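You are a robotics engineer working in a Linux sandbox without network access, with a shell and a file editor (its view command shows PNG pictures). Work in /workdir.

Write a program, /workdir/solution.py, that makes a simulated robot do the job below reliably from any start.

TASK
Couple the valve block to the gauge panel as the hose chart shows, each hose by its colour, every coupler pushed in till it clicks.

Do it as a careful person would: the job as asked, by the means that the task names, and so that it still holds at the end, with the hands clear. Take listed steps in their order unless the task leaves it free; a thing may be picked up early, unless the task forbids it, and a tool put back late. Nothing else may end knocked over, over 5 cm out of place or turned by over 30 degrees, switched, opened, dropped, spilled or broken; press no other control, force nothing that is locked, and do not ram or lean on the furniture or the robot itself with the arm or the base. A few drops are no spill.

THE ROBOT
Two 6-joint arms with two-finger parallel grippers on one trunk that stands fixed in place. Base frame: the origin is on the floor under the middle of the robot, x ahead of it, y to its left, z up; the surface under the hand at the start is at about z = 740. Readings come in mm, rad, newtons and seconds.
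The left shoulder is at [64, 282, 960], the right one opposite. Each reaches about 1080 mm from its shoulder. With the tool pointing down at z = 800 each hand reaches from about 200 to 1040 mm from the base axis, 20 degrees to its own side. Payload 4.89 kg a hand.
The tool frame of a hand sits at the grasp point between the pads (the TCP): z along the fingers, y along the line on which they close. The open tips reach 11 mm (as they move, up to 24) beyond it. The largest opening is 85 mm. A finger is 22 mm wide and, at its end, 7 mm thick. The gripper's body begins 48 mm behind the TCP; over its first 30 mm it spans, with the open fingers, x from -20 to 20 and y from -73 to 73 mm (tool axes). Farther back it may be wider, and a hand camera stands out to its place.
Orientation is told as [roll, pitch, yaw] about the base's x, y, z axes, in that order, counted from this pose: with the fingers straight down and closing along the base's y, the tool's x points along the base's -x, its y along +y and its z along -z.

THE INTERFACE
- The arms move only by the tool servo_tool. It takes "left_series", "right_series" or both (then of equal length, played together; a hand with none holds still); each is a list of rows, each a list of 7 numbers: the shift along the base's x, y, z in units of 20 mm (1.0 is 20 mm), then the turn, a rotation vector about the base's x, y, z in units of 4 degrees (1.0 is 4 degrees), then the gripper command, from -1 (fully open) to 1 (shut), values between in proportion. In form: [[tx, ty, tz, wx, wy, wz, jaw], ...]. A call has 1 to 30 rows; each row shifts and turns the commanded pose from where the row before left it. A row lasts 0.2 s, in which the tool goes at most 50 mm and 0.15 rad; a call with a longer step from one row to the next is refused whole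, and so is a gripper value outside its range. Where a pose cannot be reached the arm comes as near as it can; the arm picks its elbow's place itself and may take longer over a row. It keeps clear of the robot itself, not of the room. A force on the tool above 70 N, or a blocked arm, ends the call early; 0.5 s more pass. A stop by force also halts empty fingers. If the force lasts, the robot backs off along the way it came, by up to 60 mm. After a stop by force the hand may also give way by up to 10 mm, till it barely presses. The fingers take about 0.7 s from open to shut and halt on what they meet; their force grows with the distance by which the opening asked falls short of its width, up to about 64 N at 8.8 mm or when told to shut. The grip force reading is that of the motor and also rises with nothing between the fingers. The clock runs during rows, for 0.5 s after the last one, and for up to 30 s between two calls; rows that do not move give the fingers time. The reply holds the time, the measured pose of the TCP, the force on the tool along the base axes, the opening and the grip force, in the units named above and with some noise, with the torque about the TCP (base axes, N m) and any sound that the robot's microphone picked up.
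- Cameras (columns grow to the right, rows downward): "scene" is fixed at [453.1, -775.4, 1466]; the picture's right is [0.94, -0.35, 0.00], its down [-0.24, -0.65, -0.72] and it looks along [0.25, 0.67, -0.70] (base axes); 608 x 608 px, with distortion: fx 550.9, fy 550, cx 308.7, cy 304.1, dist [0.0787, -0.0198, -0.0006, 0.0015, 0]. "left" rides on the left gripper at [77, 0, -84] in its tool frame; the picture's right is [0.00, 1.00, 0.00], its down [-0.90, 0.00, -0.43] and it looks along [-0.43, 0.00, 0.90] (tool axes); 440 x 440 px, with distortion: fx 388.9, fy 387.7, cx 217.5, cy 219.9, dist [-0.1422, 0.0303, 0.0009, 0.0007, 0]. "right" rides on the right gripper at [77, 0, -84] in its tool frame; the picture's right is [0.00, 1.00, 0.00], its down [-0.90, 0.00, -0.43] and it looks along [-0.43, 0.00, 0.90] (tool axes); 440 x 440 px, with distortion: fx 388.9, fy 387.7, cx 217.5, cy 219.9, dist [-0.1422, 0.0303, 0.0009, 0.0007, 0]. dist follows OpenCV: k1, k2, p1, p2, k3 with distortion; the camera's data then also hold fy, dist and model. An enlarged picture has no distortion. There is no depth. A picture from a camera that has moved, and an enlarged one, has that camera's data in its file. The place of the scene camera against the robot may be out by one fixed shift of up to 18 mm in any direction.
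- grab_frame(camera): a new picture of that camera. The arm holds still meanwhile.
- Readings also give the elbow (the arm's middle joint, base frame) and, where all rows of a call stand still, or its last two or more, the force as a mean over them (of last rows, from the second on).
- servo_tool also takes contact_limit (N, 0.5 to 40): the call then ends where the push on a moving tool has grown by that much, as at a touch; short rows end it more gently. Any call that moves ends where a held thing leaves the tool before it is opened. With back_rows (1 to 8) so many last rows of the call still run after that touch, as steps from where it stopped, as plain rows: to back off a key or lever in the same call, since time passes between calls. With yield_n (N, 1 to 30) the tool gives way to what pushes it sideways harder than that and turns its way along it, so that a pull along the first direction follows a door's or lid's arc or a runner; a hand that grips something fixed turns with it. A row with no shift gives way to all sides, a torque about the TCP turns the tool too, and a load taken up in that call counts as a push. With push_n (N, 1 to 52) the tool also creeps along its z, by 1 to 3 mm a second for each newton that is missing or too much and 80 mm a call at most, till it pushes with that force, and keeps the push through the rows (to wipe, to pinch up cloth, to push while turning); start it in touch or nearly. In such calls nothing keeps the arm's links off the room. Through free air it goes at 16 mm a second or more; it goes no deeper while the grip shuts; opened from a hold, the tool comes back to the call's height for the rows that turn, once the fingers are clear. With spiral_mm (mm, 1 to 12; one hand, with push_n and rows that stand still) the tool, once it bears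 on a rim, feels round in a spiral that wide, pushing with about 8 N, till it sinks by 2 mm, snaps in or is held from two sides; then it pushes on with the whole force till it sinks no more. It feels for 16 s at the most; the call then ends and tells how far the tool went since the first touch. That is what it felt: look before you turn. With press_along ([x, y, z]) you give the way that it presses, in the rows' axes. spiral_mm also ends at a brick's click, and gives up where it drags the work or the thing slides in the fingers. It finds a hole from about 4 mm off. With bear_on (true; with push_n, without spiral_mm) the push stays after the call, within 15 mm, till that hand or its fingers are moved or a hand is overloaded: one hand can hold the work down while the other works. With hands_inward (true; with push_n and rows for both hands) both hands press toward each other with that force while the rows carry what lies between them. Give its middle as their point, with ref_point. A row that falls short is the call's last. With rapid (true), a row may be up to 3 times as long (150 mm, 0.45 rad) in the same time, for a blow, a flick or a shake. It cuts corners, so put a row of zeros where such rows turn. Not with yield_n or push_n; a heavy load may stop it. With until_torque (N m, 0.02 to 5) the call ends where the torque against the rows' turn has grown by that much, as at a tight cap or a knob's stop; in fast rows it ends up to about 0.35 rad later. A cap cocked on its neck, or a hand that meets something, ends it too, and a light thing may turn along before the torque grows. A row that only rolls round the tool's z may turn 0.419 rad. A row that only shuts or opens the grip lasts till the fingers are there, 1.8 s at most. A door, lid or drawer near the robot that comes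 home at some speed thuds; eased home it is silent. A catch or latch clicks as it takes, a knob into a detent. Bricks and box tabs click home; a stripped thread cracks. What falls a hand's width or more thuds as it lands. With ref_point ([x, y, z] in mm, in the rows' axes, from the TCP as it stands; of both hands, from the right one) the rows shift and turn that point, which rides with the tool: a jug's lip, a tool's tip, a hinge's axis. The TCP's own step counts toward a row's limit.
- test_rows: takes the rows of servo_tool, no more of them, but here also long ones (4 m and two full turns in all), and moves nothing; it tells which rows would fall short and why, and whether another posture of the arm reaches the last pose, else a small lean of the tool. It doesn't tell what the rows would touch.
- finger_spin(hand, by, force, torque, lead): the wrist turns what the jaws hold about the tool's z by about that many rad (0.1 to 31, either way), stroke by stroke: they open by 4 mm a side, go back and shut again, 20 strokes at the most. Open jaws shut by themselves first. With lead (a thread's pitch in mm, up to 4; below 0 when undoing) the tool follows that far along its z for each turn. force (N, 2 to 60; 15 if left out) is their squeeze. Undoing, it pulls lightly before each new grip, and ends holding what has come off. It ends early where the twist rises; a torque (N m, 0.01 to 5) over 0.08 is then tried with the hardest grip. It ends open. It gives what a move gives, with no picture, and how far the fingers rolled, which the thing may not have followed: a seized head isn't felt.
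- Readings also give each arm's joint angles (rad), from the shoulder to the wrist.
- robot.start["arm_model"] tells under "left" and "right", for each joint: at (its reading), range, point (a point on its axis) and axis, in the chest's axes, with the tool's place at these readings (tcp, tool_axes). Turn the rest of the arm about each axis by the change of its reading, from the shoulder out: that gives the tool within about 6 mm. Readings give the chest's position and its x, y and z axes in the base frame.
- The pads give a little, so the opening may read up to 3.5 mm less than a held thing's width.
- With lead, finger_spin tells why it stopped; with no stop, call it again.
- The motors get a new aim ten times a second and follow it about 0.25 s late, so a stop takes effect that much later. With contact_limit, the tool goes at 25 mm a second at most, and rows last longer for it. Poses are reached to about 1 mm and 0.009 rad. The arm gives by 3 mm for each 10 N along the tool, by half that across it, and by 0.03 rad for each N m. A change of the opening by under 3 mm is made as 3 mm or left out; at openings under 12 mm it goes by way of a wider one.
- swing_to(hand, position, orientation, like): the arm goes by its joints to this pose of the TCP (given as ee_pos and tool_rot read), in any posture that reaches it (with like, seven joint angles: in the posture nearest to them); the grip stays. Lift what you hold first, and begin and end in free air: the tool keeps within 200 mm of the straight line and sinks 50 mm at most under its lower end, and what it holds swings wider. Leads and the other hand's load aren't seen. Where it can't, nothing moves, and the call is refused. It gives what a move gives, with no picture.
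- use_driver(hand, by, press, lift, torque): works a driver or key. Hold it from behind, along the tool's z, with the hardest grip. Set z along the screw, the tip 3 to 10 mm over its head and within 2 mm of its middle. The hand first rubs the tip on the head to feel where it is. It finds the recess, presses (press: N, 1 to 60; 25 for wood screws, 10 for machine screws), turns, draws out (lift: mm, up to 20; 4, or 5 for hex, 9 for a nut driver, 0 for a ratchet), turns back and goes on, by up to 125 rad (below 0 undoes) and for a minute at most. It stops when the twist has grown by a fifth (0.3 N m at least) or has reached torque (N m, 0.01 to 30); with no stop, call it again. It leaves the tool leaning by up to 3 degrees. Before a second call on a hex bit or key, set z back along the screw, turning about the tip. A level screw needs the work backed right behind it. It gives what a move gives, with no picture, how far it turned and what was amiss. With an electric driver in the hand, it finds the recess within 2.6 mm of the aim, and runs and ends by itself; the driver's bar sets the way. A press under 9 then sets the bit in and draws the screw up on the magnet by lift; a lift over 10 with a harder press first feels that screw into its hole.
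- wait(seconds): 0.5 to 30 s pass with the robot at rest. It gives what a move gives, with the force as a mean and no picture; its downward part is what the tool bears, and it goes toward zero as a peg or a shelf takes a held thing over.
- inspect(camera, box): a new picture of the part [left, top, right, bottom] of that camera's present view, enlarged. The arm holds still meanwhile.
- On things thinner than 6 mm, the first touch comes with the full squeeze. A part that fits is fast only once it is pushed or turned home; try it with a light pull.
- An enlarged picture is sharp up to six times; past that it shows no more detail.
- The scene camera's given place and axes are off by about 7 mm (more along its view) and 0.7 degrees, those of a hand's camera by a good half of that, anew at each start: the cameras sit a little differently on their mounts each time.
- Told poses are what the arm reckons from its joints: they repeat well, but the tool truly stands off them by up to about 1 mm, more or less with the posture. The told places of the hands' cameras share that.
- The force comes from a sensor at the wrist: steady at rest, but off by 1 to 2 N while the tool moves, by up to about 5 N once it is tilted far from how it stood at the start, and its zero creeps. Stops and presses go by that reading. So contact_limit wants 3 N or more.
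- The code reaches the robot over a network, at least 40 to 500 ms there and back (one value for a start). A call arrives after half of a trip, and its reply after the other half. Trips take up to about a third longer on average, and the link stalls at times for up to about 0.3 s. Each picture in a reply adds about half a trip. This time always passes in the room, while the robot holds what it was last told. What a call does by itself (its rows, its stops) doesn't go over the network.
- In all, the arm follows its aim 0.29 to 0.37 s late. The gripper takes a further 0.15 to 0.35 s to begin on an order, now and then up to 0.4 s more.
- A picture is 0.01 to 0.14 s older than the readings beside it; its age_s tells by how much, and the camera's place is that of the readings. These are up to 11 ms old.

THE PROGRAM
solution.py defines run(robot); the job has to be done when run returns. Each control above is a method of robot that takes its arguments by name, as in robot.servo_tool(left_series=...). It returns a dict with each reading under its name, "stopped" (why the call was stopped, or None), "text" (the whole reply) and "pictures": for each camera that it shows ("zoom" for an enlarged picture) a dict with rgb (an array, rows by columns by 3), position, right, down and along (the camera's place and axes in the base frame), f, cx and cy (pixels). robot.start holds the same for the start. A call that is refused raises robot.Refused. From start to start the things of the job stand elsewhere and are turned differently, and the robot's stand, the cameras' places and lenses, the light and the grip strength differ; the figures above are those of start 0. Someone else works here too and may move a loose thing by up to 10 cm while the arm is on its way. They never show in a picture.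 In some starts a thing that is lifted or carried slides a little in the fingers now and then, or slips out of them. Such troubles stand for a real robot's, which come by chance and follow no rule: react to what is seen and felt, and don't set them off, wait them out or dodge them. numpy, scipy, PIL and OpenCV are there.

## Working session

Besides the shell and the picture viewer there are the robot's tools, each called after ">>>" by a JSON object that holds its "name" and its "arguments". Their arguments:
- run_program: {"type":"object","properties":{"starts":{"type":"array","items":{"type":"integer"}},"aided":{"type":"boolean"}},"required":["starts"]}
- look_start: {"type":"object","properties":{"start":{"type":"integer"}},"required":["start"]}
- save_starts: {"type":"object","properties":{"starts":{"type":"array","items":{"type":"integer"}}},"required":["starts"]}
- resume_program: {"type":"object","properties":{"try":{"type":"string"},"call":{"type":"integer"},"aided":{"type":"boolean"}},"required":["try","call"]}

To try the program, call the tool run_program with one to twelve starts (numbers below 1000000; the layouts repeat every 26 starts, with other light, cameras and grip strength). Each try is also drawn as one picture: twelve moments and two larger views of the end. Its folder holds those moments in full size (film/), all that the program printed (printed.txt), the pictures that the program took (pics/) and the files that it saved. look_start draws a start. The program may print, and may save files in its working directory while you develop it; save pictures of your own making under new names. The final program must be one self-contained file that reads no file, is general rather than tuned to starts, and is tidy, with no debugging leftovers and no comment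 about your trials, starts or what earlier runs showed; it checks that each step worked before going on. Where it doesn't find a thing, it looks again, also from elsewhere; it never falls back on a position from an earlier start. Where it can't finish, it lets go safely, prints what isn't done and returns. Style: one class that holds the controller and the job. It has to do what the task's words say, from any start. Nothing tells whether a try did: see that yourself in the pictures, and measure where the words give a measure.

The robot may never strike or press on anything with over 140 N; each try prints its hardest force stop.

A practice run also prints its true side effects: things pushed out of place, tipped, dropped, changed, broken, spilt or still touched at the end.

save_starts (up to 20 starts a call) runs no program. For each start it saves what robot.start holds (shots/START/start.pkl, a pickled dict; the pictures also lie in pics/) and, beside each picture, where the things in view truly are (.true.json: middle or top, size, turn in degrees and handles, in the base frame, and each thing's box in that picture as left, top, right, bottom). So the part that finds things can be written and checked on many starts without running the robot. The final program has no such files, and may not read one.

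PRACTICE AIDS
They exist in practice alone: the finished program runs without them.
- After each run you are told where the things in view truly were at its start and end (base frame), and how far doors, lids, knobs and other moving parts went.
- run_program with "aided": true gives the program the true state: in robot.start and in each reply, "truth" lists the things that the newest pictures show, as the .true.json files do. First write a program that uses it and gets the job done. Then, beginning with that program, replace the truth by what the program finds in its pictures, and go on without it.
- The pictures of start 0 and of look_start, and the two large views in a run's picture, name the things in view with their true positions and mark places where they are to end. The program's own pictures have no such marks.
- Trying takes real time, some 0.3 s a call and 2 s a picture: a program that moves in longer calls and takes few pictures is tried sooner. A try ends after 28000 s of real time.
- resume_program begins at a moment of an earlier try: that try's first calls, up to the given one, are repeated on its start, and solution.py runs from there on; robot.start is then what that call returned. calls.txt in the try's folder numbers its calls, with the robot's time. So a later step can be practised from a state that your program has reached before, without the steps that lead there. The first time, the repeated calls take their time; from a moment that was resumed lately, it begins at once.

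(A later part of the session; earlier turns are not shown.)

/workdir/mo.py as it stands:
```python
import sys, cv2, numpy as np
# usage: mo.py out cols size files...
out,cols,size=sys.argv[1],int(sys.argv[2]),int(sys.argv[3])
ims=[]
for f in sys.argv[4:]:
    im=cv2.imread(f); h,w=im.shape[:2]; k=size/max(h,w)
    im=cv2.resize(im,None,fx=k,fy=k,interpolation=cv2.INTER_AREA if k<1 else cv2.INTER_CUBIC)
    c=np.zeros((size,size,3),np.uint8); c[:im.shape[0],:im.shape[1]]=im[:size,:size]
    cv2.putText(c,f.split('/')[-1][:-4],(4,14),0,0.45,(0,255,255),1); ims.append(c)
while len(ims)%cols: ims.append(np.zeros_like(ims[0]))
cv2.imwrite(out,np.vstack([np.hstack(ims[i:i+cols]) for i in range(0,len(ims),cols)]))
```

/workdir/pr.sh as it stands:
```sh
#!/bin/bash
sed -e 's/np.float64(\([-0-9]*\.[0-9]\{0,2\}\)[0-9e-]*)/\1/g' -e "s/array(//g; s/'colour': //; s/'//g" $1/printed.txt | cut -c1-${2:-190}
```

```bash
cd /workdir && sed -n 280,545p core.py
```

```text
    # ------------------------------------------------------------------ cameras

    def picture(self, hand, around=None, span=90.0):
        """A picture of a hand camera; around a place, an enlarged one about span wide."""
        if around is None:
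            shot = self.note(self.robot.grab_frame(camera=hand))["pictures"][hand]
        else:
            whole = around[0]
            middle = self.project(whole, around[1])[0]
            half = np.clip(span / 2 * whole["K"][0, 0] / np.linalg.norm(around[1] - whole["origin"]), 40, 200)
            middle = np.clip(middle, half, whole["rgb"].shape[0] - half)
            box = [int(v) for v in np.r_[middle - half, middle + half]]
            shot = self.note(self.robot.inspect(camera=hand, box=box))["pictures"]["zoom"]
        view = {"hand": hand, "rgb": shot["rgb"].astype(np.float32), "tool": self.pose(hand),
                "opening": self.state[hand + "_width"], "lens": np.array(shot.get("dist", np.zeros(5)), float),
                "K": np.array([[shot["f"], 0, shot["cx"]], [0, shot.get("fy", shot["f"]), shot["cy"]], [0, 0, 1.0]]),
                "told": (np.array(shot["position"], float), np.array([shot["right"], shot["down"], shot["along"]]))}
        return self.mounted(view, self.mount[hand])

    @staticmethod
    def mounted(view, mount):
        """The view with its camera's place and axes corrected for the way it sits on its mount."""
        origin, axes = view["told"]
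        axes = Rotation.from_rotvec(mount[3:], degrees=True).as_matrix() @ axes
        return {**view, "origin": origin - mount[:3] @ axes, "axes": axes}

    @staticmethod
    def project(view, points):
        local = (np.reshape(points, (-1, 3)) - view["origin"]) @ view["axes"].T
        x, y = np.clip(local[:, :2] / np.maximum(local[:, 2:], 1.0), -1.5, 1.5).T
        k1, k2, p1, p2, k3 = view["lens"]
        r2 = x * x + y * y
        scale = 1 + r2 * (k1 + r2 * (k2 + r2 * k3))
        bent = np.c_[x * scale + 2 * p1 * x * y + p2 * (r2 + 2 * x * x), y * scale + p1 * (r2 + 2 * y * y) + 2 * p2 * x * y]
        return bent * np.diag(view["K"])[:2] + view["K"][:2, 2]

    @staticmethod
    def straighten(view, pixels):
        """Pixels as directions in the camera's axes, with a depth of one."""
        flat = cv2.undistortPointsIter(np.asarray(pixels, float).reshape(-1, 1, 2), view["K"], view["lens"],
                                       None, None, (cv2.TERM_CRITERIA_COUNT, 20, 0)).reshape(-1, 2)
        return np.c_[flat, np.ones(len(flat))]

    @staticmethod
    def on_level(view, directions, level):
        rays = directions @ view["axes"]
        return view["origin"] + rays * ((level - view["origin"][2]) / np.minimum(rays[:, 2], -1e-3))[:, None]

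    def vantage(self, hand, target, distance, yaw, pitch=CAMERA_TILT, aside=0.0):
        """A pose in reach that has the camera look at the target, as near to this attitude as may be."""
        heading = self.heading(hand, target)
        off = self.wrap(yaw - heading)
        for cut, share in sorted(itertools.product(range(0, 65, 5), (1.0, 0.75, 0.5, 0.25, 0.0)),
                                 key=lambda c: c[0] + 0.2 * abs(off) * (1 - c[1])):
            axes = self.attitude(heading + off * share, pitch - cut)
            sight = self.attitude(heading + off * share, pitch - cut - CAMERA_TILT)[:, 2]
            place = target - distance * sight - axes @ CAMERA + aside * axes[:, 1]
            place[2] = max(place[2], self.origin[2] + 170.0)
            if pitch - cut > -45 and self.reaches(hand, place, heading + off * share, pitch - cut):
                return place, heading + off * share, pitch - cut
        return None

    def look(self, hand, target, distance, yaw, pitch=CAMERA_TILT, aside=0.0):
        pose = self.vantage(hand, target, distance, yaw, pitch, aside)
        if pose is None:
            return None
        self.opening[hand] = OPEN
        self.travel(hand, *pose)
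        return self.picture(hand)

    def unhidden(self, view):
        """Pixels that the hand's own fingers leave free."""
        free = np.ones(view["rgb"].shape[:2], np.uint8)
        place, axes = view["tool"]
        for part in self.hand_parts(view["opening"])[:6]:
            corners = self.project(view, place + part @ axes.T)
            cv2.fillConvexPoly(free, cv2.convexHull(np.round(corners).astype(np.int32)), 0)
        size = int(view["K"][0, 0] / 40) | 1
        return cv2.erode(free, np.ones((size, size), np.uint8)) > 0

    # ------------------------------------------------------------------ finding the rig

    def find_labels(self, view):
        """Corners of the white port labels in a view, as directions."""
        white = cv2.GaussianBlur(view["rgb"].min(2), (0, 0), 0.7)
        bright = (white > 0.6 * np.percentile(white, 90)).astype(np.uint8)
        labels = []
        for contour in cv2.findContours(bright, cv2.RETR_LIST, cv2.CHAIN_APPROX_NONE)[0]:
            if cv2.contourArea(contour, True) > -120:
                continue
            hull = cv2.convexHull(contour)
            quad = cv2.approxPolyDP(hull, 0.04 * cv2.arcLength(hull, True), True).reshape(-1, 2).astype(float)
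            if len(quad) != 4 or quad.min() < 5 or quad.max() > len(white) - 6:
                continue
            flat = self.on_level(view, self.straighten(view, quad), self.origin[2] + np.mean(ROW_TOP))
            if np.abs(np.linalg.norm(flat - np.roll(flat, 1, 0), axis=1) - LABEL_SIZE).max() > 6:
                continue
            edges = [self.fit_edge(view, white, quad[i], quad[(i + 1) % 4], quad.mean(0)) for i in range(4)]
            if all(edge is not None for edge in edges):
                corners = np.cross(np.roll(edges, 1, 0), edges)
                labels.append(corners / corners[:, 2:])
        return labels

    def fit_edge(self, view, white, start, end, inside):
        """The straight edge of a label between two rough corners, as a line in the camera's axes."""
        normal = np.array([end[1] - start[1], start[0] - end[0]]) / np.linalg.norm(end - start)
        normal *= np.sign(normal @ (start - inside))
        steps = np.arange(-1.5, 4.01, 0.25)
        feet = start + np.linspace(0.15, 0.85, 12)[:, None] * (end - start)
        probes = feet[:, None] + steps[:, None] * normal
        fall = -np.diff(map_coordinates(white, [probes[..., 1], probes[..., 0]], order=3), axis=1)
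        if fall.max(1).min() <= 0:
            return None
        fall = np.maximum(fall - 0.5 * fall.max(1, keepdims=True), 0)
        points = self.straighten(view, feet + (fall @ (steps[1:] - 0.125) / fall.sum(1))[:, None] * normal)[:, :2]
        _, spread, directions = np.linalg.svd(points - points.mean(0))
        if spread[1] / np.sqrt(len(points)) * view["K"][0, 0] > 0.3:
            return None
        return np.r_[directions[1], -directions[1] @ points.mean(0)]

    def name_labels(self, view, labels):
        """Match labels to the rig's pattern: pairs of port and corners, and the rig's place and yaw."""
        ports = list(itertools.product((VALVE, GAUGE), range(6)))
        pattern = np.array([self.label_place(*port) for port in ports])
        seen = np.array([self.on_level(view, corners, self.origin[2] + np.mean(ROW_TOP)).mean(0) for corners in labels])
        best, best_score = ([], None), 0.0
        for yaw in range(-12, 13, 2):
            turned = pattern @ self.turn("z", yaw).T
            for centre, anchor in itertools.product(seen, turned):
                miss = np.linalg.norm((seen[:, None] - (turned + centre - anchor))[..., :2], axis=2)
                score = np.maximum(1 - (miss.min(1) / 11) ** 2, 0).sum()
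                if score > best_score:
                    pairs = [(ports[m.argmin()], corners) for m, corners in zip(miss, labels) if m.min() < 11]
                    best, best_score = (pairs, np.r_[(centre - anchor)[:2], self.origin[2], yaw]), score
        return best

    def find_rig(self):
        """Find the two blocks roughly, by their labels."""
        for y, x in itertools.product((0.0, -150.0, 150.0, -300.0, 300.0), (0.0, 100.0, -100.0)):
            hand = "right" if y <= 0 else "left"
            view = self.look(hand, np.array([760.0 + x, y - 30.0, self.origin[2]]), 440.0, 0.0, 5.0)
            pairs, rig = self.name_labels(view, self.find_labels(view)) if view else ([], None)
            if len(pairs) >= 8:
                self.origin, self.rig_axes = rig[:3], self.turn("z", rig[3])
                return
        raise Trouble("the valve block and the gauge panel were not found")

    def calibrate(self, hand):
        """Fit the camera's mount and the rig's place to the labels, seen from several sides."""
        target = self.to_base([45.0, 0.0, 40.0])
        heading = self.heading(hand, target)
        sightings, views = [], 0
        for yaw, pitch, distance in ((0, 15, 320), (65, 10, 320), (65, -20, 280), (0, -25, 280), (-65, -20, 280),
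                                     (-65, 10, 320), (-30, 0, 360), (30, 0, 360), (0, -10, 400)):
            if views >= 6:
                break
            view = self.look(hand, target, distance, heading + yaw, pitch)
            found = 0
            for corners in self.find_labels(view) if view else []:
                for port in itertools.product((VALVE, GAUGE), range(6)):
                    flat = self.to_rig(self.on_level(view, corners, self.origin[2] + ROW_TOP[port[0]]))
                    if np.linalg.norm(flat.mean(0) - self.label_place(*port)) < 20:
                        signs = np.sign(flat - flat.mean(0)) * [1, 1, 0]
                        sightings.append((view, corners, self.label_place(*port) + signs * LABEL_SIZE / 2))
                        found += 1
            views += found >= 3
        if views < 4:
            raise Trouble(f"the {hand} camera saw too few labels")

        def misses(x):
            turn = self.turn("z", x[9])
            out = []
            for view, corners, model in sightings:
                view = self.mounted(view, x[:6])
                local = (model @ turn.T + x[6:9] - view["origin"]) @ view["axes"].T
                out.append((local[:, :2] / local[:, 2:] - corners[:, :2]).ravel() * view["K"][0, 0])
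            return np.concatenate(out)

        yaw = np.degrees(np.arctan2(self.rig_axes[1, 0], self.rig_axes[0, 0]))
        fit = least_squares(misses, np.r_[np.zeros(6), self.origin, yaw], loss="cauchy", f_scale=0.6)
        if np.median(np.abs(fit.fun)) > 0.8:
            raise Trouble(f"the labels do not fit the {hand} camera's views")
        self.mount[hand], self.rig[hand] = fit.x[:6], fit.x[6:]
        rig = np.mean(list(self.rig.values()), axis=0)
        self.origin, self.rig_axes = rig[:3], self.turn("z", rig[3])
        self.tint[hand] = self.bench_tint([sighting[0] for sighting in sightings[::4]])

    def bench_tint(self, views):
        """The colour cast of a camera, from the grey bench in front of the valve block."""
        spots = self.to_base(list(itertools.product(range(-150, -70, 10), range(-200, 201, 20), [0])))
        samples = []
        for view in views:
            u, v = np.round(self.project(view, spots)).astype(int).T
            inside = (np.minimum(u, v) >= 0) & (np.maximum(u, v) < len(view["rgb"]))
            samples.append(cv2.blur(view["rgb"], (5, 5))[v[inside], u[inside]])
        samples = np.concatenate(samples)
        return np.median(samples / samples.mean(1, keepdims=True), axis=0)

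    # ------------------------------------------------------------------ finding couplers

    def paint(self, view, scale):
        """Number of the hose colour at each pixel, or -1; scale is in pixels per mm."""
        rgb = cv2.GaussianBlur(view["rgb"], (0, 0), max(0.6, 0.3 * scale)) / self.tint[view["hand"]].astype(np.float32)
        hue, saturation, value = cv2.split(cv2.cvtColor(rgb / 255, cv2.COLOR_RGB2HSV))
        hue = np.where(hue > 300, hue - 360, hue)
        small = cv2.resize(rgb.min(2) / 255, None, fx=0.25, fy=0.25, interpolation=cv2.INTER_AREA)
        size = int(11 * scale) | 1
        ground = cv2.morphologyEx(small, cv2.MORPH_CLOSE, cv2.getStructuringElement(cv2.MORPH_ELLIPSE, (size, size)))
        ground = cv2.resize(ground, value.shape[::-1])
        painted = np.full(value.shape, -1, np.int8)
        painted[(value < 0.6 * ground) & (saturation < 0.3)] = COLOURS.index("black")
        for number, (low, high) in enumerate(HUES.values()):
            painted[(hue >= low) & (hue < high) & (saturation > 0.3) & (saturation * value > 0.045)] = number
        return painted

    def top_view(self, view, height=RADIUS):
        """The painted view as a map of the bench, one cell per mm: -1 bare, -2 not seen."""
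        scale = view["K"][0, 0] / (view["origin"][2] - self.origin[2])
        painted = np.where(self.unhidden(view), self.paint(view, scale), -2).astype(np.float32)
        x, y = np.mgrid[BENCH_X[0]:BENCH_X[1], -BENCH_Y:BENCH_Y]
        pixels = self.project(view, self.to_base(np.c_[x.ravel(), y.ravel(), np.full(x.size, height)]))
        pixels = pixels.reshape(*x.shape, 2).astype(np.float32)
        return cv2.remap(painted, pixels, None, cv2.INTER_NEAREST, borderValue=-2).astype(np.int8)

    def read_map(self, plan, points):
        """Cells of a bench map at points given in the rig's x and y."""
        cells = np.round(points[..., :2] - [BENCH_X[0], -BENCH_Y]).astype(int)
        inside = np.all((cells >= 0) & (cells < plan.shape), axis=-1)
        cells = np.clip(cells, 0, np.array(plan.shape) - 1)
        return np.where(inside, plan[cells[..., 0], cells[..., 1]], -2)

    def find_couplers(self, plan, colour):
        """Lying couplers of a colour on a bench map, best first: middle of the sleeve, yaw, tilt and score."""
        number = COLOURS.index(colour)
        dense = cv2.blur((plan == number).astype(np.float32), (13, 13))
        spots = np.argwhere(dense[::2, ::2] > 0.6) * 2.0 + [BENCH_X[0], -BENCH_Y]
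        spots = spots[self.gap_to_fixtures(self.to_base(np.c_[spots, np.full(len(spots), RADIUS)])) > 0]
        yaws = np.arange(0, 360, 7.5)
        turns = np.array([self.turn("z", yaw)[:2, :2] for yaw in yaws])

        def share(backward, across):
            offsets = np.array(list(itertools.product(backward, across)), float) @ turns.transpose(0, 2, 1)
            return (self.read_map(plan, spots[:, None, None] + offsets) == number).mean(2)

        body = share(range(-12, 13, 4), (-6, -3, 0, 3, 6))
        spots, body = spots[body.max(1) > 0.6], body[body.max(1) > 0.6]
        hose = np.max([share((34, 37, 40, 43), (side,)) for side in (-3, 0, 3)], axis=0)
        score = (body + 0.3 * hose - 0.5 * share(range(-12, 13, 4), (-12, 12))
                 - 0.4 * share((-20, -24, -28), (-6, 0, 6)) - 0.3 * share((20, 24), (-7, 7))
                 - 0.1 * share((-34, -38, -42), (-2, 2)))
        found = []
        while score.size and score.max() > 0.62:
            spot, yaw = np.unravel_index(score.argmax(), score.shape)
            found.append({"colour": colour, "middle": self.to_base([*spots[spot], RADIUS]), "tilt": 0.0,
                          "yaw": self.wrap(yaws[yaw] + self.rig["right"][3]), "score": score.max()})
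            offsets = (spots - spots[spot]) @ turns[yaw]
            score[(np.abs(offsets[:, 0]) < 26) & (np.abs(offsets[:, 1]) < 13)] = 0
        return found

    def nose_axis(self, coupler):
        return self.attitude(coupler["yaw"], coupler["tilt"])[:, 0]

    def sleeve_gap(self, view, directions, middle, yaw, tilt):
        """How far directions of a view pass outside the outline of a sleeve, in mm."""
        ring = np.linspace(0, 2 * np.pi, 24, endpoint=False)
        rims = np.array([(end, RADIUS * np.cos(a), RADIUS * np.sin(a)) for end in (-SLEEVE / 2, SLEEVE / 2) for a in ring])
```

```bash
cd /workdir && ./pr.sh runs/011_start12 170; ls runs/011_start12 | head -20; ls runs/011_start12/pics | wc -l
```

```text
{left: {base: [ 60.2, 419.9, 960.1]), offset: -133.99, link: 99.90, tool: 242.03, span: 817.06}, right: {base: [  60.2, -420.1,  960.1]), offset: 133.94, link: 100.02, to
yellow A [([763., 180., 750.]), 0.05, 1.3), ([767., 140., 750.]), 0.05, 1.3), ([1021.,  183.,  750.]), -164.94, 0.79), ([997., 219., 750.]), -179.94, 0.78)]
  fit {yellow, middle: [768.63, 140.27, 748.13]), tilt: 0.0, yaw: 8.37, score: 1.3, swell: 0.03, fit: 0.98}
  stage (left, 20, {yellow, middle: [687.64, 159.91, 749.61]), tilt: 0.0, yaw: 20.0, score: 1.3, swell: 0.03, fit: 0.98})
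yellow A [([711., 160., 750.]), 0.05, 1.3), ([755., 182., 750.]), 15.05, 1.28), ([927., 210., 750.]), -37.44, 0.91), ([989., 163., 750.]), 127.55, 0.89), ([951., 196., 75
  fit {yellow, middle: [713.24, 160.59, 749.27]), tilt: 0.0, yaw: -1.65, score: 1.3, swell: 0.00, fit: 0.97}
  direct (left, 45) 0
   depth 2.1 [ 0.3 -0.8 -2.1] []
  !! 133.3 [the left tool went since the first touch: [-2.3, 0.9, -7.5], stopped in row 3 (left hand): it sank and bears again, or is held from two sides; the commanded p
   spiral [chest position: [0.1, -0.1, 960.1], chest axes: [[1.0, 0.0, 0.0001], [0.0, 1.0, 0.0], [-0.0001, 0.0, 1.0]], stopped in row 3 (left hand): it sank and bears aga
   push 1.1 14.0 [-0.3  0.3  0.8] [-0.   0.1 25. ] []
   push 1.1 28.0 [-0.1  0.1  1.2] [ 0.1 -0.2 11.2] []
   push 1.1 42.0 [-0.1 -1.   2.3] [ 0.  -0.4 -1.5] []
   push 1.1 56.0 [-2.6  2.7 27.5] [ 0.  -0.3 -1.6] []
TROUBLE no click at port A
yellow A [([741., 210., 750.]), -29.94, 1.3), ([795., -50., 750.]), 37.55, 1.13), ([825., -32., 750.]), -157.44, 0.96), ([845., 142., 750.]), 142.55, 0.8), ([819., 158., 
  fit {yellow, middle: [742.68, 209.47, 749.43]), tilt: 0.0, yaw: -26.63, score: 1.3, swell: -0.00, fit: 0.97}
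  direct (left, 40) 0
   depth 3.0 [ 0.6  0.3 -3. ] []
  !! 197.4 [the left tool went since the first touch: [1.9, 0.6, -6.0], stopped in row 3 (left hand): it sank and bears again, or is held from two sides; the commanded po
   spiral [chest position: [-0.1, -0.1, 960.1], chest axes: [[1.0, 0.0, 0.0001], [0.0, 1.0, 0.0], [-0.0001, 0.0, 1.0]], stopped in row 3 (left hand): it sank and bears ag
   push 0.0 14.0 [0.7 0.2 0.8] [ 0.3 -0.3 24.8] []
   push 0.0 28.0 [0.5 0.3 0.6] [ 0.1 -0.2 10.9] []
   push 0.0 42.0 [0.3 0.7 3.1] [ 0.1 -0.2 -1.5] []
   push 0.0 56.0 [-1.7  4.3 28.1] [ 0.1 -0.2 -1.6] []
TROUBLE no click at port A
t 219.1 252 40
yellow 5 [([817., -48., 750.]), 75.05, 1.03), ([885.,  84., 750.]), -127.44, 0.99), ([827., -12., 750.]), -112.44, 0.9), ([835., -38., 750.]), -149.94, 0.78), ([909.,  88
TROUBLE the yellow coupler is no longer where it was seen
yellow 5 [([817., -48., 750.]), 75.05, 1.03), ([887.,  86., 750.]), -134.94, 0.99), ([825., -12., 750.]), -112.44, 0.81), ([833., -40., 750.]), -149.94, 0.78), ([909.,  8
TROUBLE the yellow coupler is no longer where it was seen
yellow 5 [([813., -50., 750.]), 67.55, 1.04), ([887.,  86., 750.]), -134.94, 0.99), ([825., -16., 750.]), -112.44, 0.82), ([833., -36., 750.]), -142.44, 0.72), ([913.,  8
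TROUBLE the yellow coupler is no longer where it was seen
t 255.7 278 50
black R [([704., 292., 750.]), -52.44, 1.14), ([740., 304., 750.]), -67.44, 1.1), ([728., 252., 750.]), 142.55, 0.95), ([789.,  22., 750.]), 165.05, 0.95), ([787.,  36., 
  fit {black, middle: [743.89, 220.7 , 747.3 ]), tilt: 12.68, yaw: 121.98, score: 0.96, swell: -2.44, fit: 0.45}
  direct (left, 45) 0
TROUBLE the grip on the black coupler was 3.5 mm wide
black R [([704., 292., 750.]), -52.44, 1.06), ([736., 300., 750.]), -104.94, 1.06), ([787.,  24., 750.]), 165.05, 1.05), ([728., 246., 750.]), 97.55, 0.91), ([762., 242.,
TROUBLE the black coupler is no longer where it was seen
black R [([736., 300., 750.]), -104.94, 1.09), ([704., 292., 750.]), -52.44, 1.06), ([789.,  34., 750.]), 135.05, 0.98), ([754., 260., 750.]), 97.55, 0.91), ([761.,  58.,
  fit {black, middle: [748.19, 216.6 , 748.59]), tilt: 11.44, yaw: 123.28, score: 0.92, swell: -2.36, fit: 0.49}
  direct (left, 50) 0
TROUBLE the grip on the black coupler was 3.5 mm wide
t 333.6 345 70
black 6 [([706., 294., 750.]), -52.44, 1.11), ([740., 300., 750.]), -67.44, 1.0), ([787.,  20., 750.]), 165.05, 0.98), ([754., 258., 750.]), 97.55, 0.88), ([785.,  34., 7
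  fit {black, middle: [748.84, 217.59, 745.46]), tilt: -18.59, yaw: 118.62, score: 0.96, swell: -2.44, fit: 0.46}
  direct (left, 55) -20
TROUBLE the grip on the black coupler was 3.2 mm wide
black 6 [([783., -48., 750.]), 90.05, 1.21), ([708., 294., 750.]), -52.44, 1.08), ([738., 302., 750.]), -59.94, 1.01), ([783.,  30., 750.]), -97.44, 0.93), ([756., 260., 
TROUBLE the black coupler is no longer where it was seen
black 6 [([708., 294., 750.]), -52.44, 1.04), ([787.,  28., 750.]), 142.55, 1.04), ([738., 306., 750.]), -59.94, 1.0), ([756., 258., 750.]), 135.05, 0.91), ([730., 252., 
  fit {black, middle: [724.13, 202.06, 934.32]), tilt: 50.71, yaw: 104.94, score: 0.82, swell: -6.17, fit: 0.64}
  stage (left, 0, {black, middle: [717.55, 199.97, 749.61]), tilt: 0.0, yaw: 100.0, score: 0.82, swell: -6.17, fit: 0.64})
TROUBLE the grip on the black coupler was 0.0 mm wide
t 414.5 409 90
blue 1 [([736., 340., 750.]), 0.05, 1.3), ([740., 380., 750.]), -7.44, 1.3), ([1021.,   11.,  750.]), 45.05, 0.89), ([1015.,   63.,  750.]), -74.94, 0.83)]
  fit {blue, middle: [736.29, 340.54, 748.87]), tilt: 0.0, yaw: -6.22, score: 1.3, swell: -0.21, fit: 0.96}
  direct (left, 45) 0
   depth -0.5 [0.6 0.3 0.5] []
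  !! 466.2 [the left tool went since the first touch: [-5.0, -1.8, -5.2], stopped in row 3 (left hand): it sank and bears again, or is held from two sides; the commanded 
   spiral [chest position: [0.0, 0.0, 960.1], chest axes: [[1.0, 0.0, 0.0], [0.0, 1.0, 0.0], [0.0, 0.0, 1.0]], stopped in row 3 (left hand): it sank and bears again, or i
   push 0.0 14.0 [0.3 0.1 0.7] [ 0.9 -0.2 25.4] []
   push 0.0 28.0 [0.4 0.4 0.5] [ 0.8 -0.1 11.5] []
   push 0.0 42.0 [0.3 0.5 4.2] [ 1.   0.  -0.4] []
   push 0.0 56.0 [-2.7  2.8 24.9] [ 1.  -0.2 -1.3] []
TROUBLE no click at port 1
blue 1 [([782., 314., 750.]), -22.44, 1.3), ([1021.,   13.,  750.]), 52.55, 0.91), ([1011.,   67.,  750.]), -67.44, 0.8)]
  fit {blue, middle: [783.38, 313.76, 748.06]), tilt: 0.0, yaw: -21.23, score: 1.3, swell: -0.19, fit: 0.96}
  direct (left, 35) -10
   depth 8.2 [ 0.1  0.2 -8.2] []
   push 9.2 14.0 [-1.2  0.4 21.3] [ 0.1 -0.5 38.4] []
   push 9.2 28.0 [-0.3  0.5 31.5] [ 0.7 -0.6 31.2] []
   push 9.2 39.4 [-2.6  2.1 48.1] [ 1.2 -0.6 29.9] []
   push 9.2 44.160000000000004 [-3.1  2.8 55.7] [ 1.2 -0.4 29.8] []
   push 9.2 45.88 [-3.5  2.8 59. ] [ 1.1 -0.3 29.9] []
TROUBLE no click at port 1
blue 1 [([1021.,   11.,  750.]), 45.05, 0.88), ([1015.,   63.,  750.]), -112.44, 0.84)]
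TROUBLE the blue coupler is no longer where it was seen
t 555.6 610 112
blue T [([1013.,   63.,  750.]), -104.94, 0.81), ([1021.,   15.,  750.]), 45.05, 0.81)]
TROUBLE the blue coupler is no longer where it was seen
blue T [([1021.,   11.,  750.]), 45.05, 0.94), ([1013.,   65.,  750.]), 37.55, 0.88)]
TROUBLE the blue coupler was not made out
blue T [([1021.,    7.,  750.]), 172.55, 0.93), ([1015.,   63.,  750.]), -112.44, 0.84)]
TROUBLE the blue coupler is no longer where it was seen
t 594.3 640 125
orange 4 [([ 740., -328.,  750.]), 0.05, 1.3), ([ 740., -286.,  750.]), 0.05, 1.3), ([1006., -299.,  750.]), 157.55, 0.74)]
  fit {orange, middle: [ 743.2 , -286.49,  748.35]), tilt: 0.0, yaw: -0.87, score: 1.3, swell: -0.00, fit: 0.98}
  direct (right, 45) 0
   depth 8.2 [ 0.1 -0.9 -8.2] []
   push 9.2 14.0 [-0.1  0.  20.2] [ 0.8 -0.  38.5] []
   push 9.2 28.0 [-2.1 -1.4 31. ] [ 1.1  0.2 30.5] [snap]
t 655.2 702 135
orange L [([ 736., -330.,  750.]), 15.05, 1.3)]
  fit {orange, middle: [ 738.08, -328.96,  748.5 ]), tilt: 0.0, yaw: 24.05, score: 1.3, swell: 0.01, fit: 0.97}
  direct (right, 50) 0
  !! 682.7 [heard: thud, stopped in row 5 (right hand): the held thing left the tool; the commanded pose is now the measured one]
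TROUBLE the right arm was held up on its way
orange L [([ 760., -302.,  750.]), 22.55, 1.3), ([ 936., -250.,  750.]), 0.05, 0.82)]
  fit {orange, middle: [ 762.4 , -300.76,  749.66]), tilt: 0.0, yaw: 18.37, score: 1.3, swell: -0.01, fit: 0.97}
  direct (right, 40) 0
   depth 7.0 [ 0.2 -0.9 -7. ] []
   push 9.2 14.0 [ 0.  -0.8 24.4] [ 1.5  0.2 38.5] []
   push 9.2 28.0 [-0.6 -2.2 40.5] [ 1.5  0.2 32.8] []
   push 9.2 35.8 [-3.  -2.1 54.5] [ 1.5 -0.1 32.5] []
   push 9.2 38.0 [-3.4 -2.4 58.5] [ 1.6  0.5 32. ] []
TROUBLE no click at port L
orange L [([ 779., -126.,  750.]), 7.55, 1.05), ([1010., -263.,  750.]), 120.05, 1.04), ([ 821., -120.,  750.]), -172.44, 1.0), ([ 994., -241.,  750.]), -52.44, 0.85)]
TROUBLE the orange coupler is no longer where it was seen
t 748.0 795 156
red 3 [([ 666., -422.,  750.]), 0.05, 1.3), ([ 670., -382.,  750.]), 0.05, 1.3), ([ 920., -446.,  750.]), -179.94, 0.93), ([ 824., -444.,  750.]), 157.55, 0.9), ([ 872., 
  fit {red, middle: [ 672.96, -381.56,  748.96]), tilt: 0.0, yaw: -5.09, score: 1.3, swell: -0.12, fit: 0.97}
  direct (right, 60) 0
   depth 7.8 [ 0.8 -1.  -7.8] []
   push 9.2 14.0 [-1.7 -1.1 20.1] [ 0.2  1.  38.3] []
   push 9.2 28.0 [-0.4 -1.1 31.8] [ 1.5  0.4 32. ] []
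   push 9.2 39.28 [-4.  -2.8 49.5] [ 1.7  0.3 31.7] []
   push 9.2 43.480000000000004 [-6.4 -4.8 55.6] [ 1.6  0.5 31.7] []
   push 9.2 45.24 [-6.9 -5.  58.7] [ 1.6  0.6 31.6] []
TROUBLE no click at port 3
red 3 [([ 726., -332.,  750.]), 37.55, 1.3), ([1021., -163.,  750.]), -82.44, 1.04), ([ 982., -247.,  750.]), 165.05, 0.91), ([1017., -227.,  750.]), 82.55, 0.91)]
  fit {red, middle: [ 726.84, -329.61,  749.41]), tilt: 0.0, yaw: 43.63, score: 1.3, swell: -0.11, fit: 0.97}
  direct (right, 50) 0
   depth -1.9 [-4.1 -0.2  1.9] []
  !! 863.3 [the right tool went since the first touch: [-5.2, -2.0, -5.1], stopped in row 3 (right hand): it sank and bears again, or is held from two sides; the commande
   spiral [chest position: [-0.0, -0.2, 960.0], chest axes: [[1.0, 0.0, 0.0001], [0.0, 1.0, 0.0], [-0.0001, 0.0, 1.0]], stopped in row 3 (right hand): it sank and bears a
   push 9.2 14.0 [-1.7 -1.4 21.7] [-0.6  0.1 39.3] []
   push 9.2 28.0 [-1.1 -4.3 30.6] [ 1.  -1.  31.8] []
   push 9.2 39.760000000000005 [-4.7 -6.6 42.9] [ 0.8 -1.5 27.4] [snap]
t 882.9 1014 175
red P [([775., -98., 750.]), 0.05, 1.27)]
TROUBLE the red coupler is no longer where it was seen
red P [([775., -98., 750.]), 0.05, 1.3), ([ 827., -104.,  750.]), 172.55, 0.85)]
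TROUBLE the red coupler is no longer where it was seen
red P [([775., -98., 750.]), 0.05, 1.27)]
TROUBLE the red coupler is no longer where it was seen
t 917.2 1048 185
green 2 [([ 768., -486.,  750.]), -29.94, 1.3), ([ 786., -452.,  750.]), -29.94, 1.3)]
  fit {green, middle: [ 768.49, -486.08,  750.19]), tilt: 0.0, yaw: -27.36, score: 1.3, swell: -0.51, fit: 0.95}
  stage (right, 20, {green, middle: [ 719.03, -480.02,  749.61]), tilt: 0.0, yaw: -40.0, score: 1.3, swell: -0.51, fit: 0.95})
green 2 [([ 718., -480.,  750.]), -37.44, 1.3), ([ 786., -450.,  750.]), -37.44, 1.27)]
  fit {green, middle: [ 786.62, -449.68,  748.7 ]), tilt: 0.0, yaw: -38.37, score: 1.3, swell: -0.47, fit: 0.95}
  direct (right, 45) 0
   depth 8.5 [ 0.4 -0.7 -8.5] []
   push 9.2 14.0 [-0.3 -0.3 19.4] [ 1.5 -0.2 37.9] []
   push 9.2 28.0 [-3.3 -2.8 31. ] [ 1.9  0.1 31.4] [snap]
t 1007.2 1150 203
green B [([ 794., -336.,  750.]), 52.55, 1.27)]
  fit {green, middle: [ 794.03, -335.52,  753.11]), tilt: -9.32, yaw: 54.39, score: 1.21, swell: -0.52, fit: 0.93}
  direct (right, 60) 0
   depth 9.4 [-0.5 -0.6 -9.4] []
   push 9.2 14.0 [-0.7  0.  24. ] [ 1.6  0.6 38.4] []
   push 9.2 28.0 [-3.1 -2.4 42. ] [ 2.4  0.5 33.8] []
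   push 9.2 35.2 [-4.7 -3.6 55. ] [ 2.4  0.4 33.6] []
   push 9.2 37.2 [-5.2 -3.7 58.8] [ 2.4  0.4 33.5] []
TROUBLE no click at port B
green B []
TROUBLE no loose green coupler was found
green B []
TROUBLE no loose green coupler was found
t 1079.4 1232 217
calls.txt
film
film.png
pics
printed.txt
solution.py
v000.pkl
v001.pkl
v002.pkl
v003.pkl
v004.pkl
v005.pkl
v006.pkl
v007.pkl
v008.pkl
v009.pkl
v010.pkl
v011.pkl
v012.pkl
v013.pkl
468
```

```bash
cd /workdir && wc -l runs/011_start12/calls.txt && awk 'NR>=1 && NR<=5' runs/011_start12/calls.txt | cut -c1-200; grep -n "" runs/011_start12/calls.txt | sed -n 60,130p | cut -c1-170; ls runs/011_start12/pics | grep png | tr '\n' ' ' | cut -c1-1500
```

```text
633 runs/011_start12/calls.txt
1 2.2 s servo_tool
2 5.3 s servo_tool
3 5.5 s grab_frame
4 8.4 s servo_tool
5 8.6 s grab_frame
60:60 103.2 s grab_frame
61:61 103.7 s inspect
62:62 106.1 s servo_tool
63:63 106.3 s grab_frame
64:64 106.8 s inspect
65:65 110.1 s servo_tool
66:66 111.2 s servo_tool
67:67 111.5 s grab_frame
68:68 113.9 s servo_tool
69:69 115.4 s servo_tool
70:70 115.6 s grab_frame
71:71 117.5 s servo_tool
72:72 122.5 s servo_tool
73:73 124.7 s servo_tool
74:74 126.2 s servo_tool
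75:75 126.5 s grab_frame
76:76 129.3 s servo_tool
77:77 133.3 s servo_tool
78:78 134.4 s servo_tool
79:79 135.8 s servo_tool
80:80 137.9 s servo_tool
81:81 139.8 s servo_tool
82:82 141.9 s servo_tool
83:83 144.1 s servo_tool
84:84 146.2 s servo_tool
85:85 148.2 s servo_tool
86:86 149.5 s servo_tool
87:87 151.6 s servo_tool
88:88 153.4 s servo_tool
89:89 155.1 s servo_tool
90:90 158.6 s servo_tool
91:91 158.9 s grab_frame
92:92 161.0 s servo_tool
93:93 161.2 s grab_frame
94:94 163.9 s servo_tool
95:95 164.1 s grab_frame
96:96 164.6 s inspect
97:97 166.8 s servo_tool
98:98 167.0 s grab_frame
99:99 167.5 s inspect
100:100 170.8 s servo_tool
101:101 172.0 s servo_tool
102:102 172.2 s grab_frame
103:103 174.8 s servo_tool
104:104 176.6 s servo_tool
105:105 176.8 s grab_frame
106:106 178.6 s servo_tool
107:107 183.5 s servo_tool
108:108 185.8 s servo_tool
109:109 187.4 s servo_tool
110:110 187.6 s grab_frame
111:111 190.6 s servo_tool
112:112 197.4 s servo_tool
113:113 198.6 s servo_tool
114:114 200.1 s servo_tool
115:115 202.4 s servo_tool
116:116 204.1 s servo_tool
117:117 206.2 s servo_tool
118:118 208.3 s servo_tool
119:119 210.4 s servo_tool
120:120 212.5 s servo_tool
121:121 213.8 s servo_tool
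122:122 215.7 s servo_tool
123:123 217.4 s servo_tool
124:124 219.1 s servo_tool
125:125 221.9 s servo_tool
126:126 222.2 s grab_frame
127:127 222.6 s grab_frame
128:128 226.7 s servo_tool
129:129 227.0 s grab_frame
130:130 230.0 s servo_tool
000_left.png 000_right.png 000_scene.png 004_right.png 006_right.png 009_right.png 011_right.png 014_right.png 016_right.png 019_right.png 023_left.png 025_left.png 028_left.png 030_left.png 033_left.png 035_left.png 039_right.png 043_left.png 046_left.png 048_left.png 049_zoom.png 052_left.png 053_zoom.png 056_left.png 060_left.png 071_left.png 073_left.png 075_left.png 076_zoom.png 079_left.png 080_zoom.png 084_left.png 087_left.png 094_left.png 114_left.png 116_left.png 118_left.png 119_zoom.png 121_left.png 123_zoom.png 126_left.png 130_left.png 136_left.png 155_left.png 156_scene.png 158_left.png 160_left.png 162_left.png 165_left.png 167_left.png 169_left.png 171_left.png 174_left.png 176_left.png 178_left.png 179_scene.png 181_left.png 183_left.png 185_left.png 186_zoom.png 189_left.png 190_zoom.png 193_left.png 196_left.png 201_left.png 203_left.png 205_left.png 208_left.png 210_left.png 212_left.png 213_zoom.png 215_left.png 216_zoom.png 220_left.png 223_left.png 227_left.png 228_scene.png 230_left.png 232_left.png 234_left.png 235_zoom.png 237_left.png 238_zoom.png 242_left.png 245_left.png 249_left.png 251_left.png 254_left.png 256_left.png 258_left.png 260_left.png 261_zoom.png 263_left.png 264_zoom.png 268_left.png 271_left.png 275_left.png 276_scene.png 278_left.png 280_left.png 282_left.png 283_zoom.png 285_left.png 286_zoom.png 289_left.png 292_left.png 298_left.png 315_left.png 318_left.png 320_left.png 321_zoom.png 323_left.png 324_zoom.png 327_left.png 330_
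```

```bash
cd /workdir && cd runs/011_start12/pics && python3 ../../../mo.py /workdir/v/a.png 3 560 084_left.png 087_left.png 094_left.png 126_left.png 130_left.png 136_left.png; ls | grep png | tr '\n' ' ' | cut -c1500-4000
```

```text
_left.png 335_left.png 352_left.png 354_left.png 356_left.png 358_left.png 359_scene.png 361_left.png 363_left.png 365_left.png 367_left.png 369_left.png 371_left.png 372_zoom.png 374_left.png 375_zoom.png 377_left.png 380_left.png 382_left.png 384_left.png 385_scene.png 388_right.png 390_right.png 392_right.png 393_zoom.png 395_right.png 396_zoom.png 399_right.png 402_right.png 408_right.png 420_right.png 421_scene.png 423_right.png 425_right.png 427_right.png 428_zoom.png 430_right.png 431_zoom.png 434_right.png 437_right.png 441_right.png 443_right.png 445_right.png 446_zoom.png 449_right.png 450_zoom.png 453_right.png 456_right.png 461_right.png 476_right.png 478_right.png 480_right.png 482_right.png 483_scene.png 485_right.png 487_right.png 489_right.png 490_zoom.png 492_right.png 493_zoom.png 496_right.png 499_right.png 504_right.png 520_right.png 522_right.png 524_right.png 525_zoom.png 527_right.png 528_zoom.png 531_right.png 534_right.png 540_right.png 556_right.png 557_scene.png 559_right.png 561_right.png 563_right.png 565_right.png 567_right.png 569_right.png 571_right.png 573_right.png 575_right.png 577_right.png 578_scene.png 580_right.png 582_right.png 584_right.png 585_zoom.png 587_right.png 588_zoom.png 591_right.png 594_right.png 602_right.png 604_right.png 606_right.png 607_zoom.png 609_right.png 610_zoom.png 614_right.png 617_right.png 622_right.png 634_right.png 635_scene.png 637_right.png 639_right.png 641_right.png 642_zoom.png 644_right.png 645_zoom.png 648_right.png 651_right.png 656_right.png 671_right.png 673_right.png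 675_right.png 677_right.png 679_right.png 680_scene.png 685_scene.png 
```

View /workdir/v/a.png

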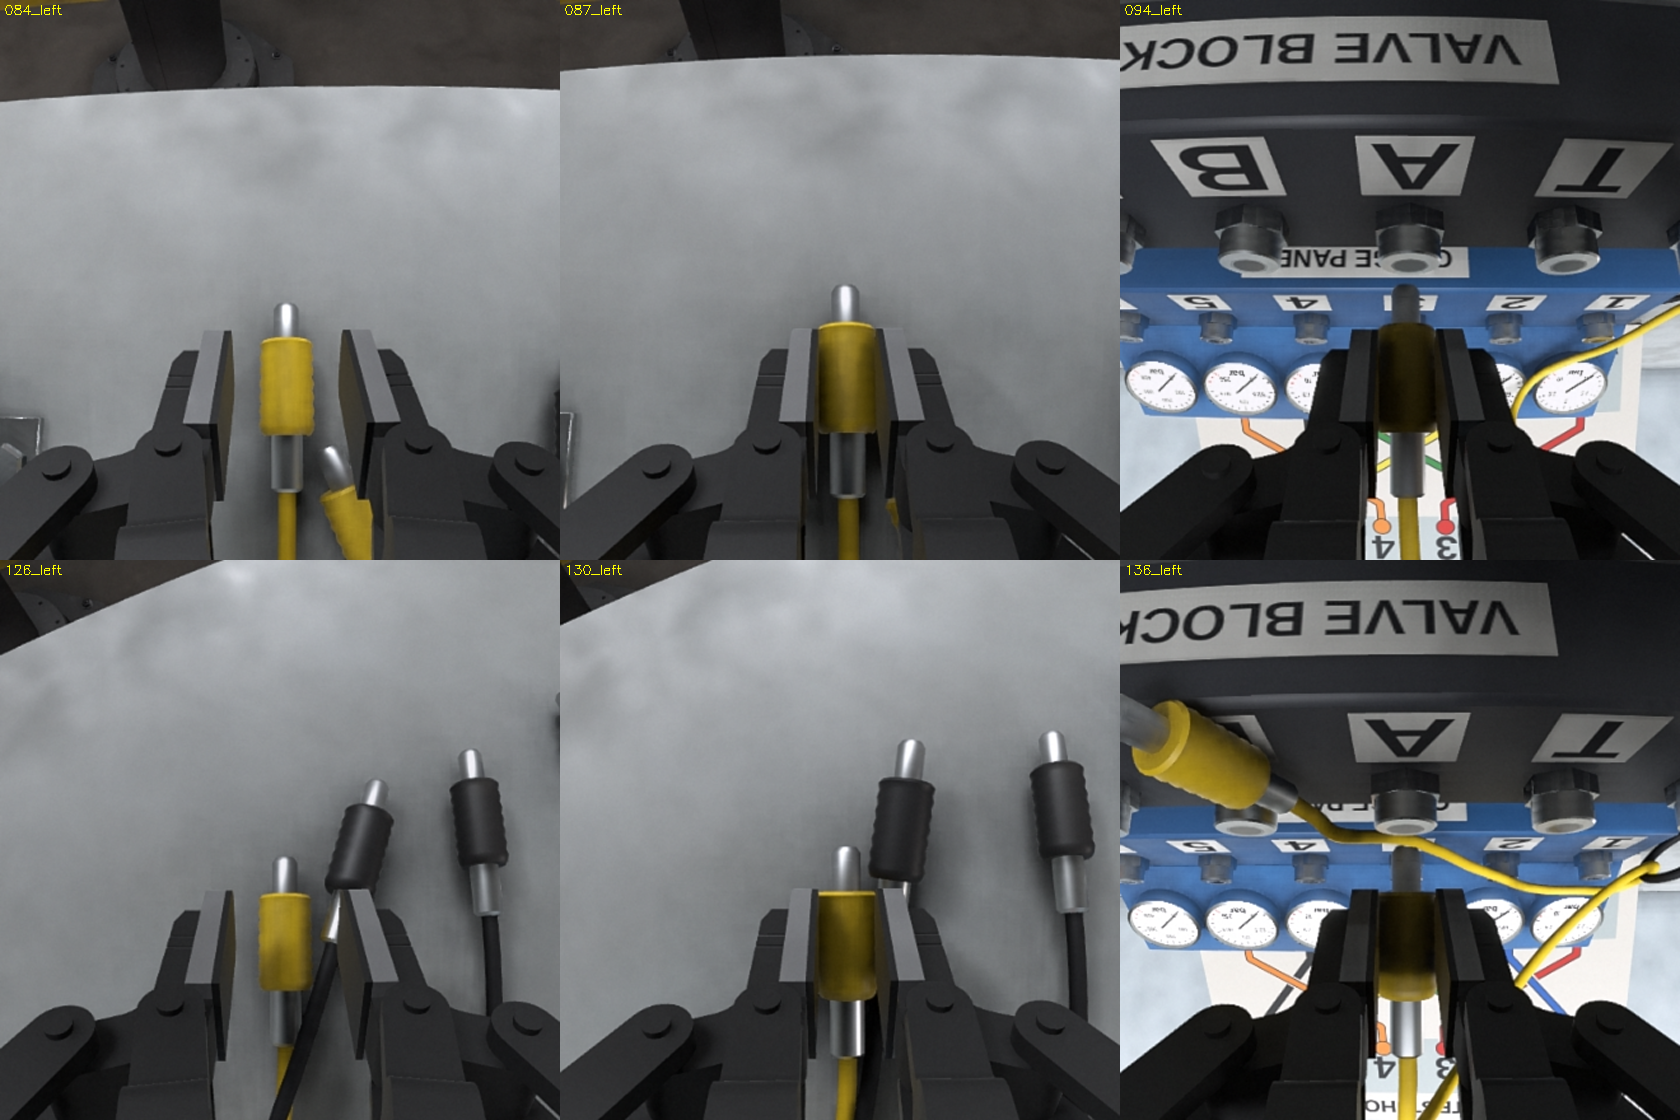

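```bash
cd /workdir && awk '{printf "%s:%s:%s  ", $1,$2,substr($4,1,5)} NR%12==0 {print ""}' runs/011_start12/calls.txt | sed -n 22,53p
```

```text
253:440.3:servo  254:440.6:grab_  255:442.4:servo  256:447.3:servo  257:449.6:servo  258:451.1:servo  259:451.4:grab_  260:454.0:servo  261:466.2:servo  262:467.3:servo  263:468.8:servo  264:470.9:servo  
265:472.4:servo  266:474.4:servo  267:476.5:servo  268:478.6:servo  269:480.6:servo  270:481.9:servo  271:483.9:servo  272:485.6:servo  273:487.2:servo  274:490.5:servo  275:490.7:grab_  276:492.9:servo  
277:493.1:grab_  278:495.8:servo  279:496.0:grab_  280:496.5:inspe  281:498.9:servo  282:499.1:grab_  283:499.6:inspe  284:502.6:servo  285:503.7:servo  286:503.9:grab_  287:506.3:servo  288:508.0:servo  
289:508.2:grab_  290:510.1:servo  291:515.0:servo  292:517.3:servo  293:518.8:servo  294:519.1:grab_  295:522.6:servo  296:524.1:servo  297:526.6:servo  298:528.3:servo  299:530.5:servo  300:532.6:servo  
301:534.5:servo  302:535.9:servo  303:537.0:servo  304:538.5:servo  305:541.5:servo  306:543.2:servo  307:544.9:servo  308:548.4:servo  309:548.6:grab_  310:551.6:servo  311:551.9:grab_  312:555.6:servo  
313:555.8:grab_  314:559.3:servo  315:559.5:grab_  316:559.9:grab_  317:564.0:servo  318:564.2:grab_  319:567.2:servo  320:567.5:grab_  321:570.3:servo  322:570.6:grab_  323:574.9:servo  324:575.2:grab_  
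325:578.2:servo  326:578.5:grab_  327:581.3:servo  328:581.5:grab_  329:582.1:inspe  330:584.5:servo  331:584.7:grab_  332:585.4:inspe  333:589.0:servo  334:589.2:grab_  335:591.4:servo  336:591.6:grab_  
337:594.3:servo  338:594.5:grab_  339:597.8:servo  340:598.0:grab_  341:598.4:grab_  342:602.6:servo  343:605.1:servo  344:605.3:grab_  345:608.4:servo  346:608.6:grab_  347:611.7:servo  348:611.9:grab_  
349:612.4:inspe  350:614.8:servo  351:615.2:grab_  352:615.7:inspe  353:619.1:servo  354:620.2:servo  355:620.4:grab_  356:622.6:servo  357:624.3:servo  358:624.6:grab_  359:626.4:servo  360:631.4:servo  
361:633.6:servo  362:635.2:servo  363:635.4:grab_  364:638.9:servo  365:640.4:servo  366:642.6:servo  367:644.4:servo  368:646.5:servo  369:648.5:servo  370:649.8:servo  371:651.7:servo  372:653.5:servo  
373:655.2:servo  374:657.9:servo  375:658.2:grab_  376:658.5:grab_  377:661.7:servo  378:662.0:grab_  379:664.1:servo  380:664.4:grab_  381:666.5:servo  382:666.8:grab_  383:667.2:inspe  384:669.4:servo  
385:669.7:grab_  386:670.2:inspe  387:673.5:servo  388:674.6:servo  389:674.8:grab_  390:677.2:servo  391:678.9:servo  392:679.1:grab_  393:681.0:servo  394:682.7:servo  395:685.2:servo  396:685.4:grab_  
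397:688.5:servo  398:688.7:grab_  399:691.1:servo  400:691.4:grab_  401:691.9:inspe  402:695.2:servo  403:695.4:grab_  404:696.0:inspe  405:699.0:servo  406:700.2:servo  407:700.4:grab_  408:702.9:servo  
409:704.4:servo  410:704.6:grab_  411:706.4:servo  412:711.3:servo  413:713.7:servo  414:715.3:servo  415:715.5:grab_  416:718.6:servo  417:720.1:servo  418:722.4:servo  419:724.1:servo  420:726.2:servo  
421:728.3:servo  422:730.0:servo  423:731.1:servo  424:732.6:servo  425:734.6:servo  426:736.2:servo  427:738.0:servo  428:741.4:servo  429:741.6:grab_  430:744.7:servo  431:745.0:grab_  432:748.0:servo  
433:748.3:grab_  434:751.4:servo  435:751.6:grab_  436:752.0:grab_  437:755.2:servo  438:755.5:grab_  439:758.5:servo  440:758.7:grab_  441:761.8:servo  442:762.1:grab_  443:762.6:inspe  444:765.0:servo  
445:765.4:grab_  446:765.9:inspe  447:769.6:servo  448:770.7:servo  449:771.0:grab_  450:773.4:servo  451:775.2:servo  452:775.4:grab_  453:777.3:servo  454:782.2:servo  455:784.4:servo  456:785.9:servo  
457:786.1:grab_  458:789.6:servo  459:791.1:servo  460:793.4:servo  461:795.0:servo  462:797.3:servo  463:799.4:servo  464:801.3:servo  465:802.6:servo  466:803.6:servo  467:805.1:servo  468:807.1:servo  
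469:808.8:servo  470:810.5:servo  471:814.4:servo  472:814.7:grab_  473:816.9:servo  474:817.1:grab_  475:819.8:servo  476:820.1:grab_  477:820.6:inspe  478:822.8:servo  479:823.1:grab_  480:823.6:inspe  
481:827.1:servo  482:828.2:servo  483:828.5:grab_  484:830.7:servo  485:832.4:servo  486:832.6:grab_  487:834.4:servo  488:839.5:servo  489:841.8:servo  490:843.4:servo  491:843.6:grab_  492:846.1:servo  
493:863.3:servo  494:864.4:servo  495:866.0:servo  496:868.1:servo  497:869.8:servo  498:871.9:servo  499:874.0:servo  500:876.0:servo  501:877.5:servo  502:879.6:servo  503:881.2:servo  504:882.9:servo  
505:885.4:servo  506:885.7:grab_  507:886.0:grab_  508:890.2:servo  509:890.4:grab_  510:893.5:servo  511:893.7:grab_  512:897.6:servo  513:897.8:grab_  514:901.8:servo  515:902.0:grab_  516:904.1:servo  
517:904.4:grab_  518:907.4:servo  519:907.6:grab_  520:911.6:servo  521:911.8:grab_  522:913.9:servo  523:914.1:grab_  524:917.2:servo  525:917.5:grab_  526:919.6:servo  527:919.8:grab_  528:920.2:grab_  
529:924.3:servo  530:924.5:grab_  531:927.6:servo  532:927.9:grab_  533:931.2:servo  534:931.4:grab_  535:932.0:inspe  536:934.4:servo  537:934.6:grab_  538:935.2:inspe  539:938.3:servo  540:939.3:servo  
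541:939.6:grab_  542:941.8:servo  543:943.4:servo  544:943.6:grab_  545:945.4:servo  546:947.5:servo  547:949.8:servo  548:951.5:servo  549:953.0:servo  550:954.7:servo  551:957.6:servo  552:957.8:grab_  
553:960.0:servo  554:960.2:grab_  555:962.7:servo  556:963.0:grab_  557:963.5:inspe  558:965.7:servo  559:966.0:grab_  560:966.5:inspe  561:969.7:servo  562:970.9:servo  563:971.1:grab_  564:973.5:servo  
565:975.3:servo  566:975.5:grab_  567:977.3:servo  568:982.9:servo  569:985.2:servo  570:986.7:servo  571:986.9:grab_  572:990.5:servo  573:992.0:servo  574:994.3:servo  575:996.0:servo  576:998.1:servo  
577:1000.2:servo  578:1001.5:servo  579:1003.6:servo  580:1005.5:servo  581:1007.2:servo  582:1009.9:servo  583:1010.1:grab_  584:1010.5:grab_  585:1013.7:servo  586:1014.0:grab_  587:1016.1:servo  588:1016.3:grab_  
589:1019.3:servo  590:1019.5:grab_  591:1020.0:inspe  592:1022.4:servo  593:1022.7:grab_  594:1023.1:inspe  595:1026.4:servo  596:1027.5:servo  597:1027.8:grab_  598:1030.2:servo  599:1031.7:servo  600:1032.0:grab_  
601:1033.8:servo  602:1038.7:servo  603:1041.0:servo  604:1042.4:servo  605:1042.7:grab_  606:1046.0:servo  607:1047.5:servo  608:1049.8:servo  609:1051.5:servo  610:1053.6:servo  611:1055.7:servo  612:1057.2:servo  
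613:1058.2:servo  614:1059.8:servo  615:1061.8:servo  616:1063.5:servo  617:1065.2:servo  618:1069.4:servo  619:1069.7:grab_  620:1072.8:servo  621:1073.0:grab_  622:1076.0:servo  623:1076.3:grab_  624:1079.4:servo  
625:1079.6:grab_  626:1082.0:servo  627:1082.2:grab_  628:1082.6:grab_  629:1087.1:servo  630:1088.2:servo  631:1089.4:servo  632:1090.5:servo  633:1090.7:grab_  
```

```bash
cd /workdir/runs/011_start12/pics && python3 ../../../mo.py /workdir/v/a.png 3 560 335_left.png 359_scene.png 461_right.png 483_scene.png 504_right.png 656_right.png
```

```text
(no output)
```

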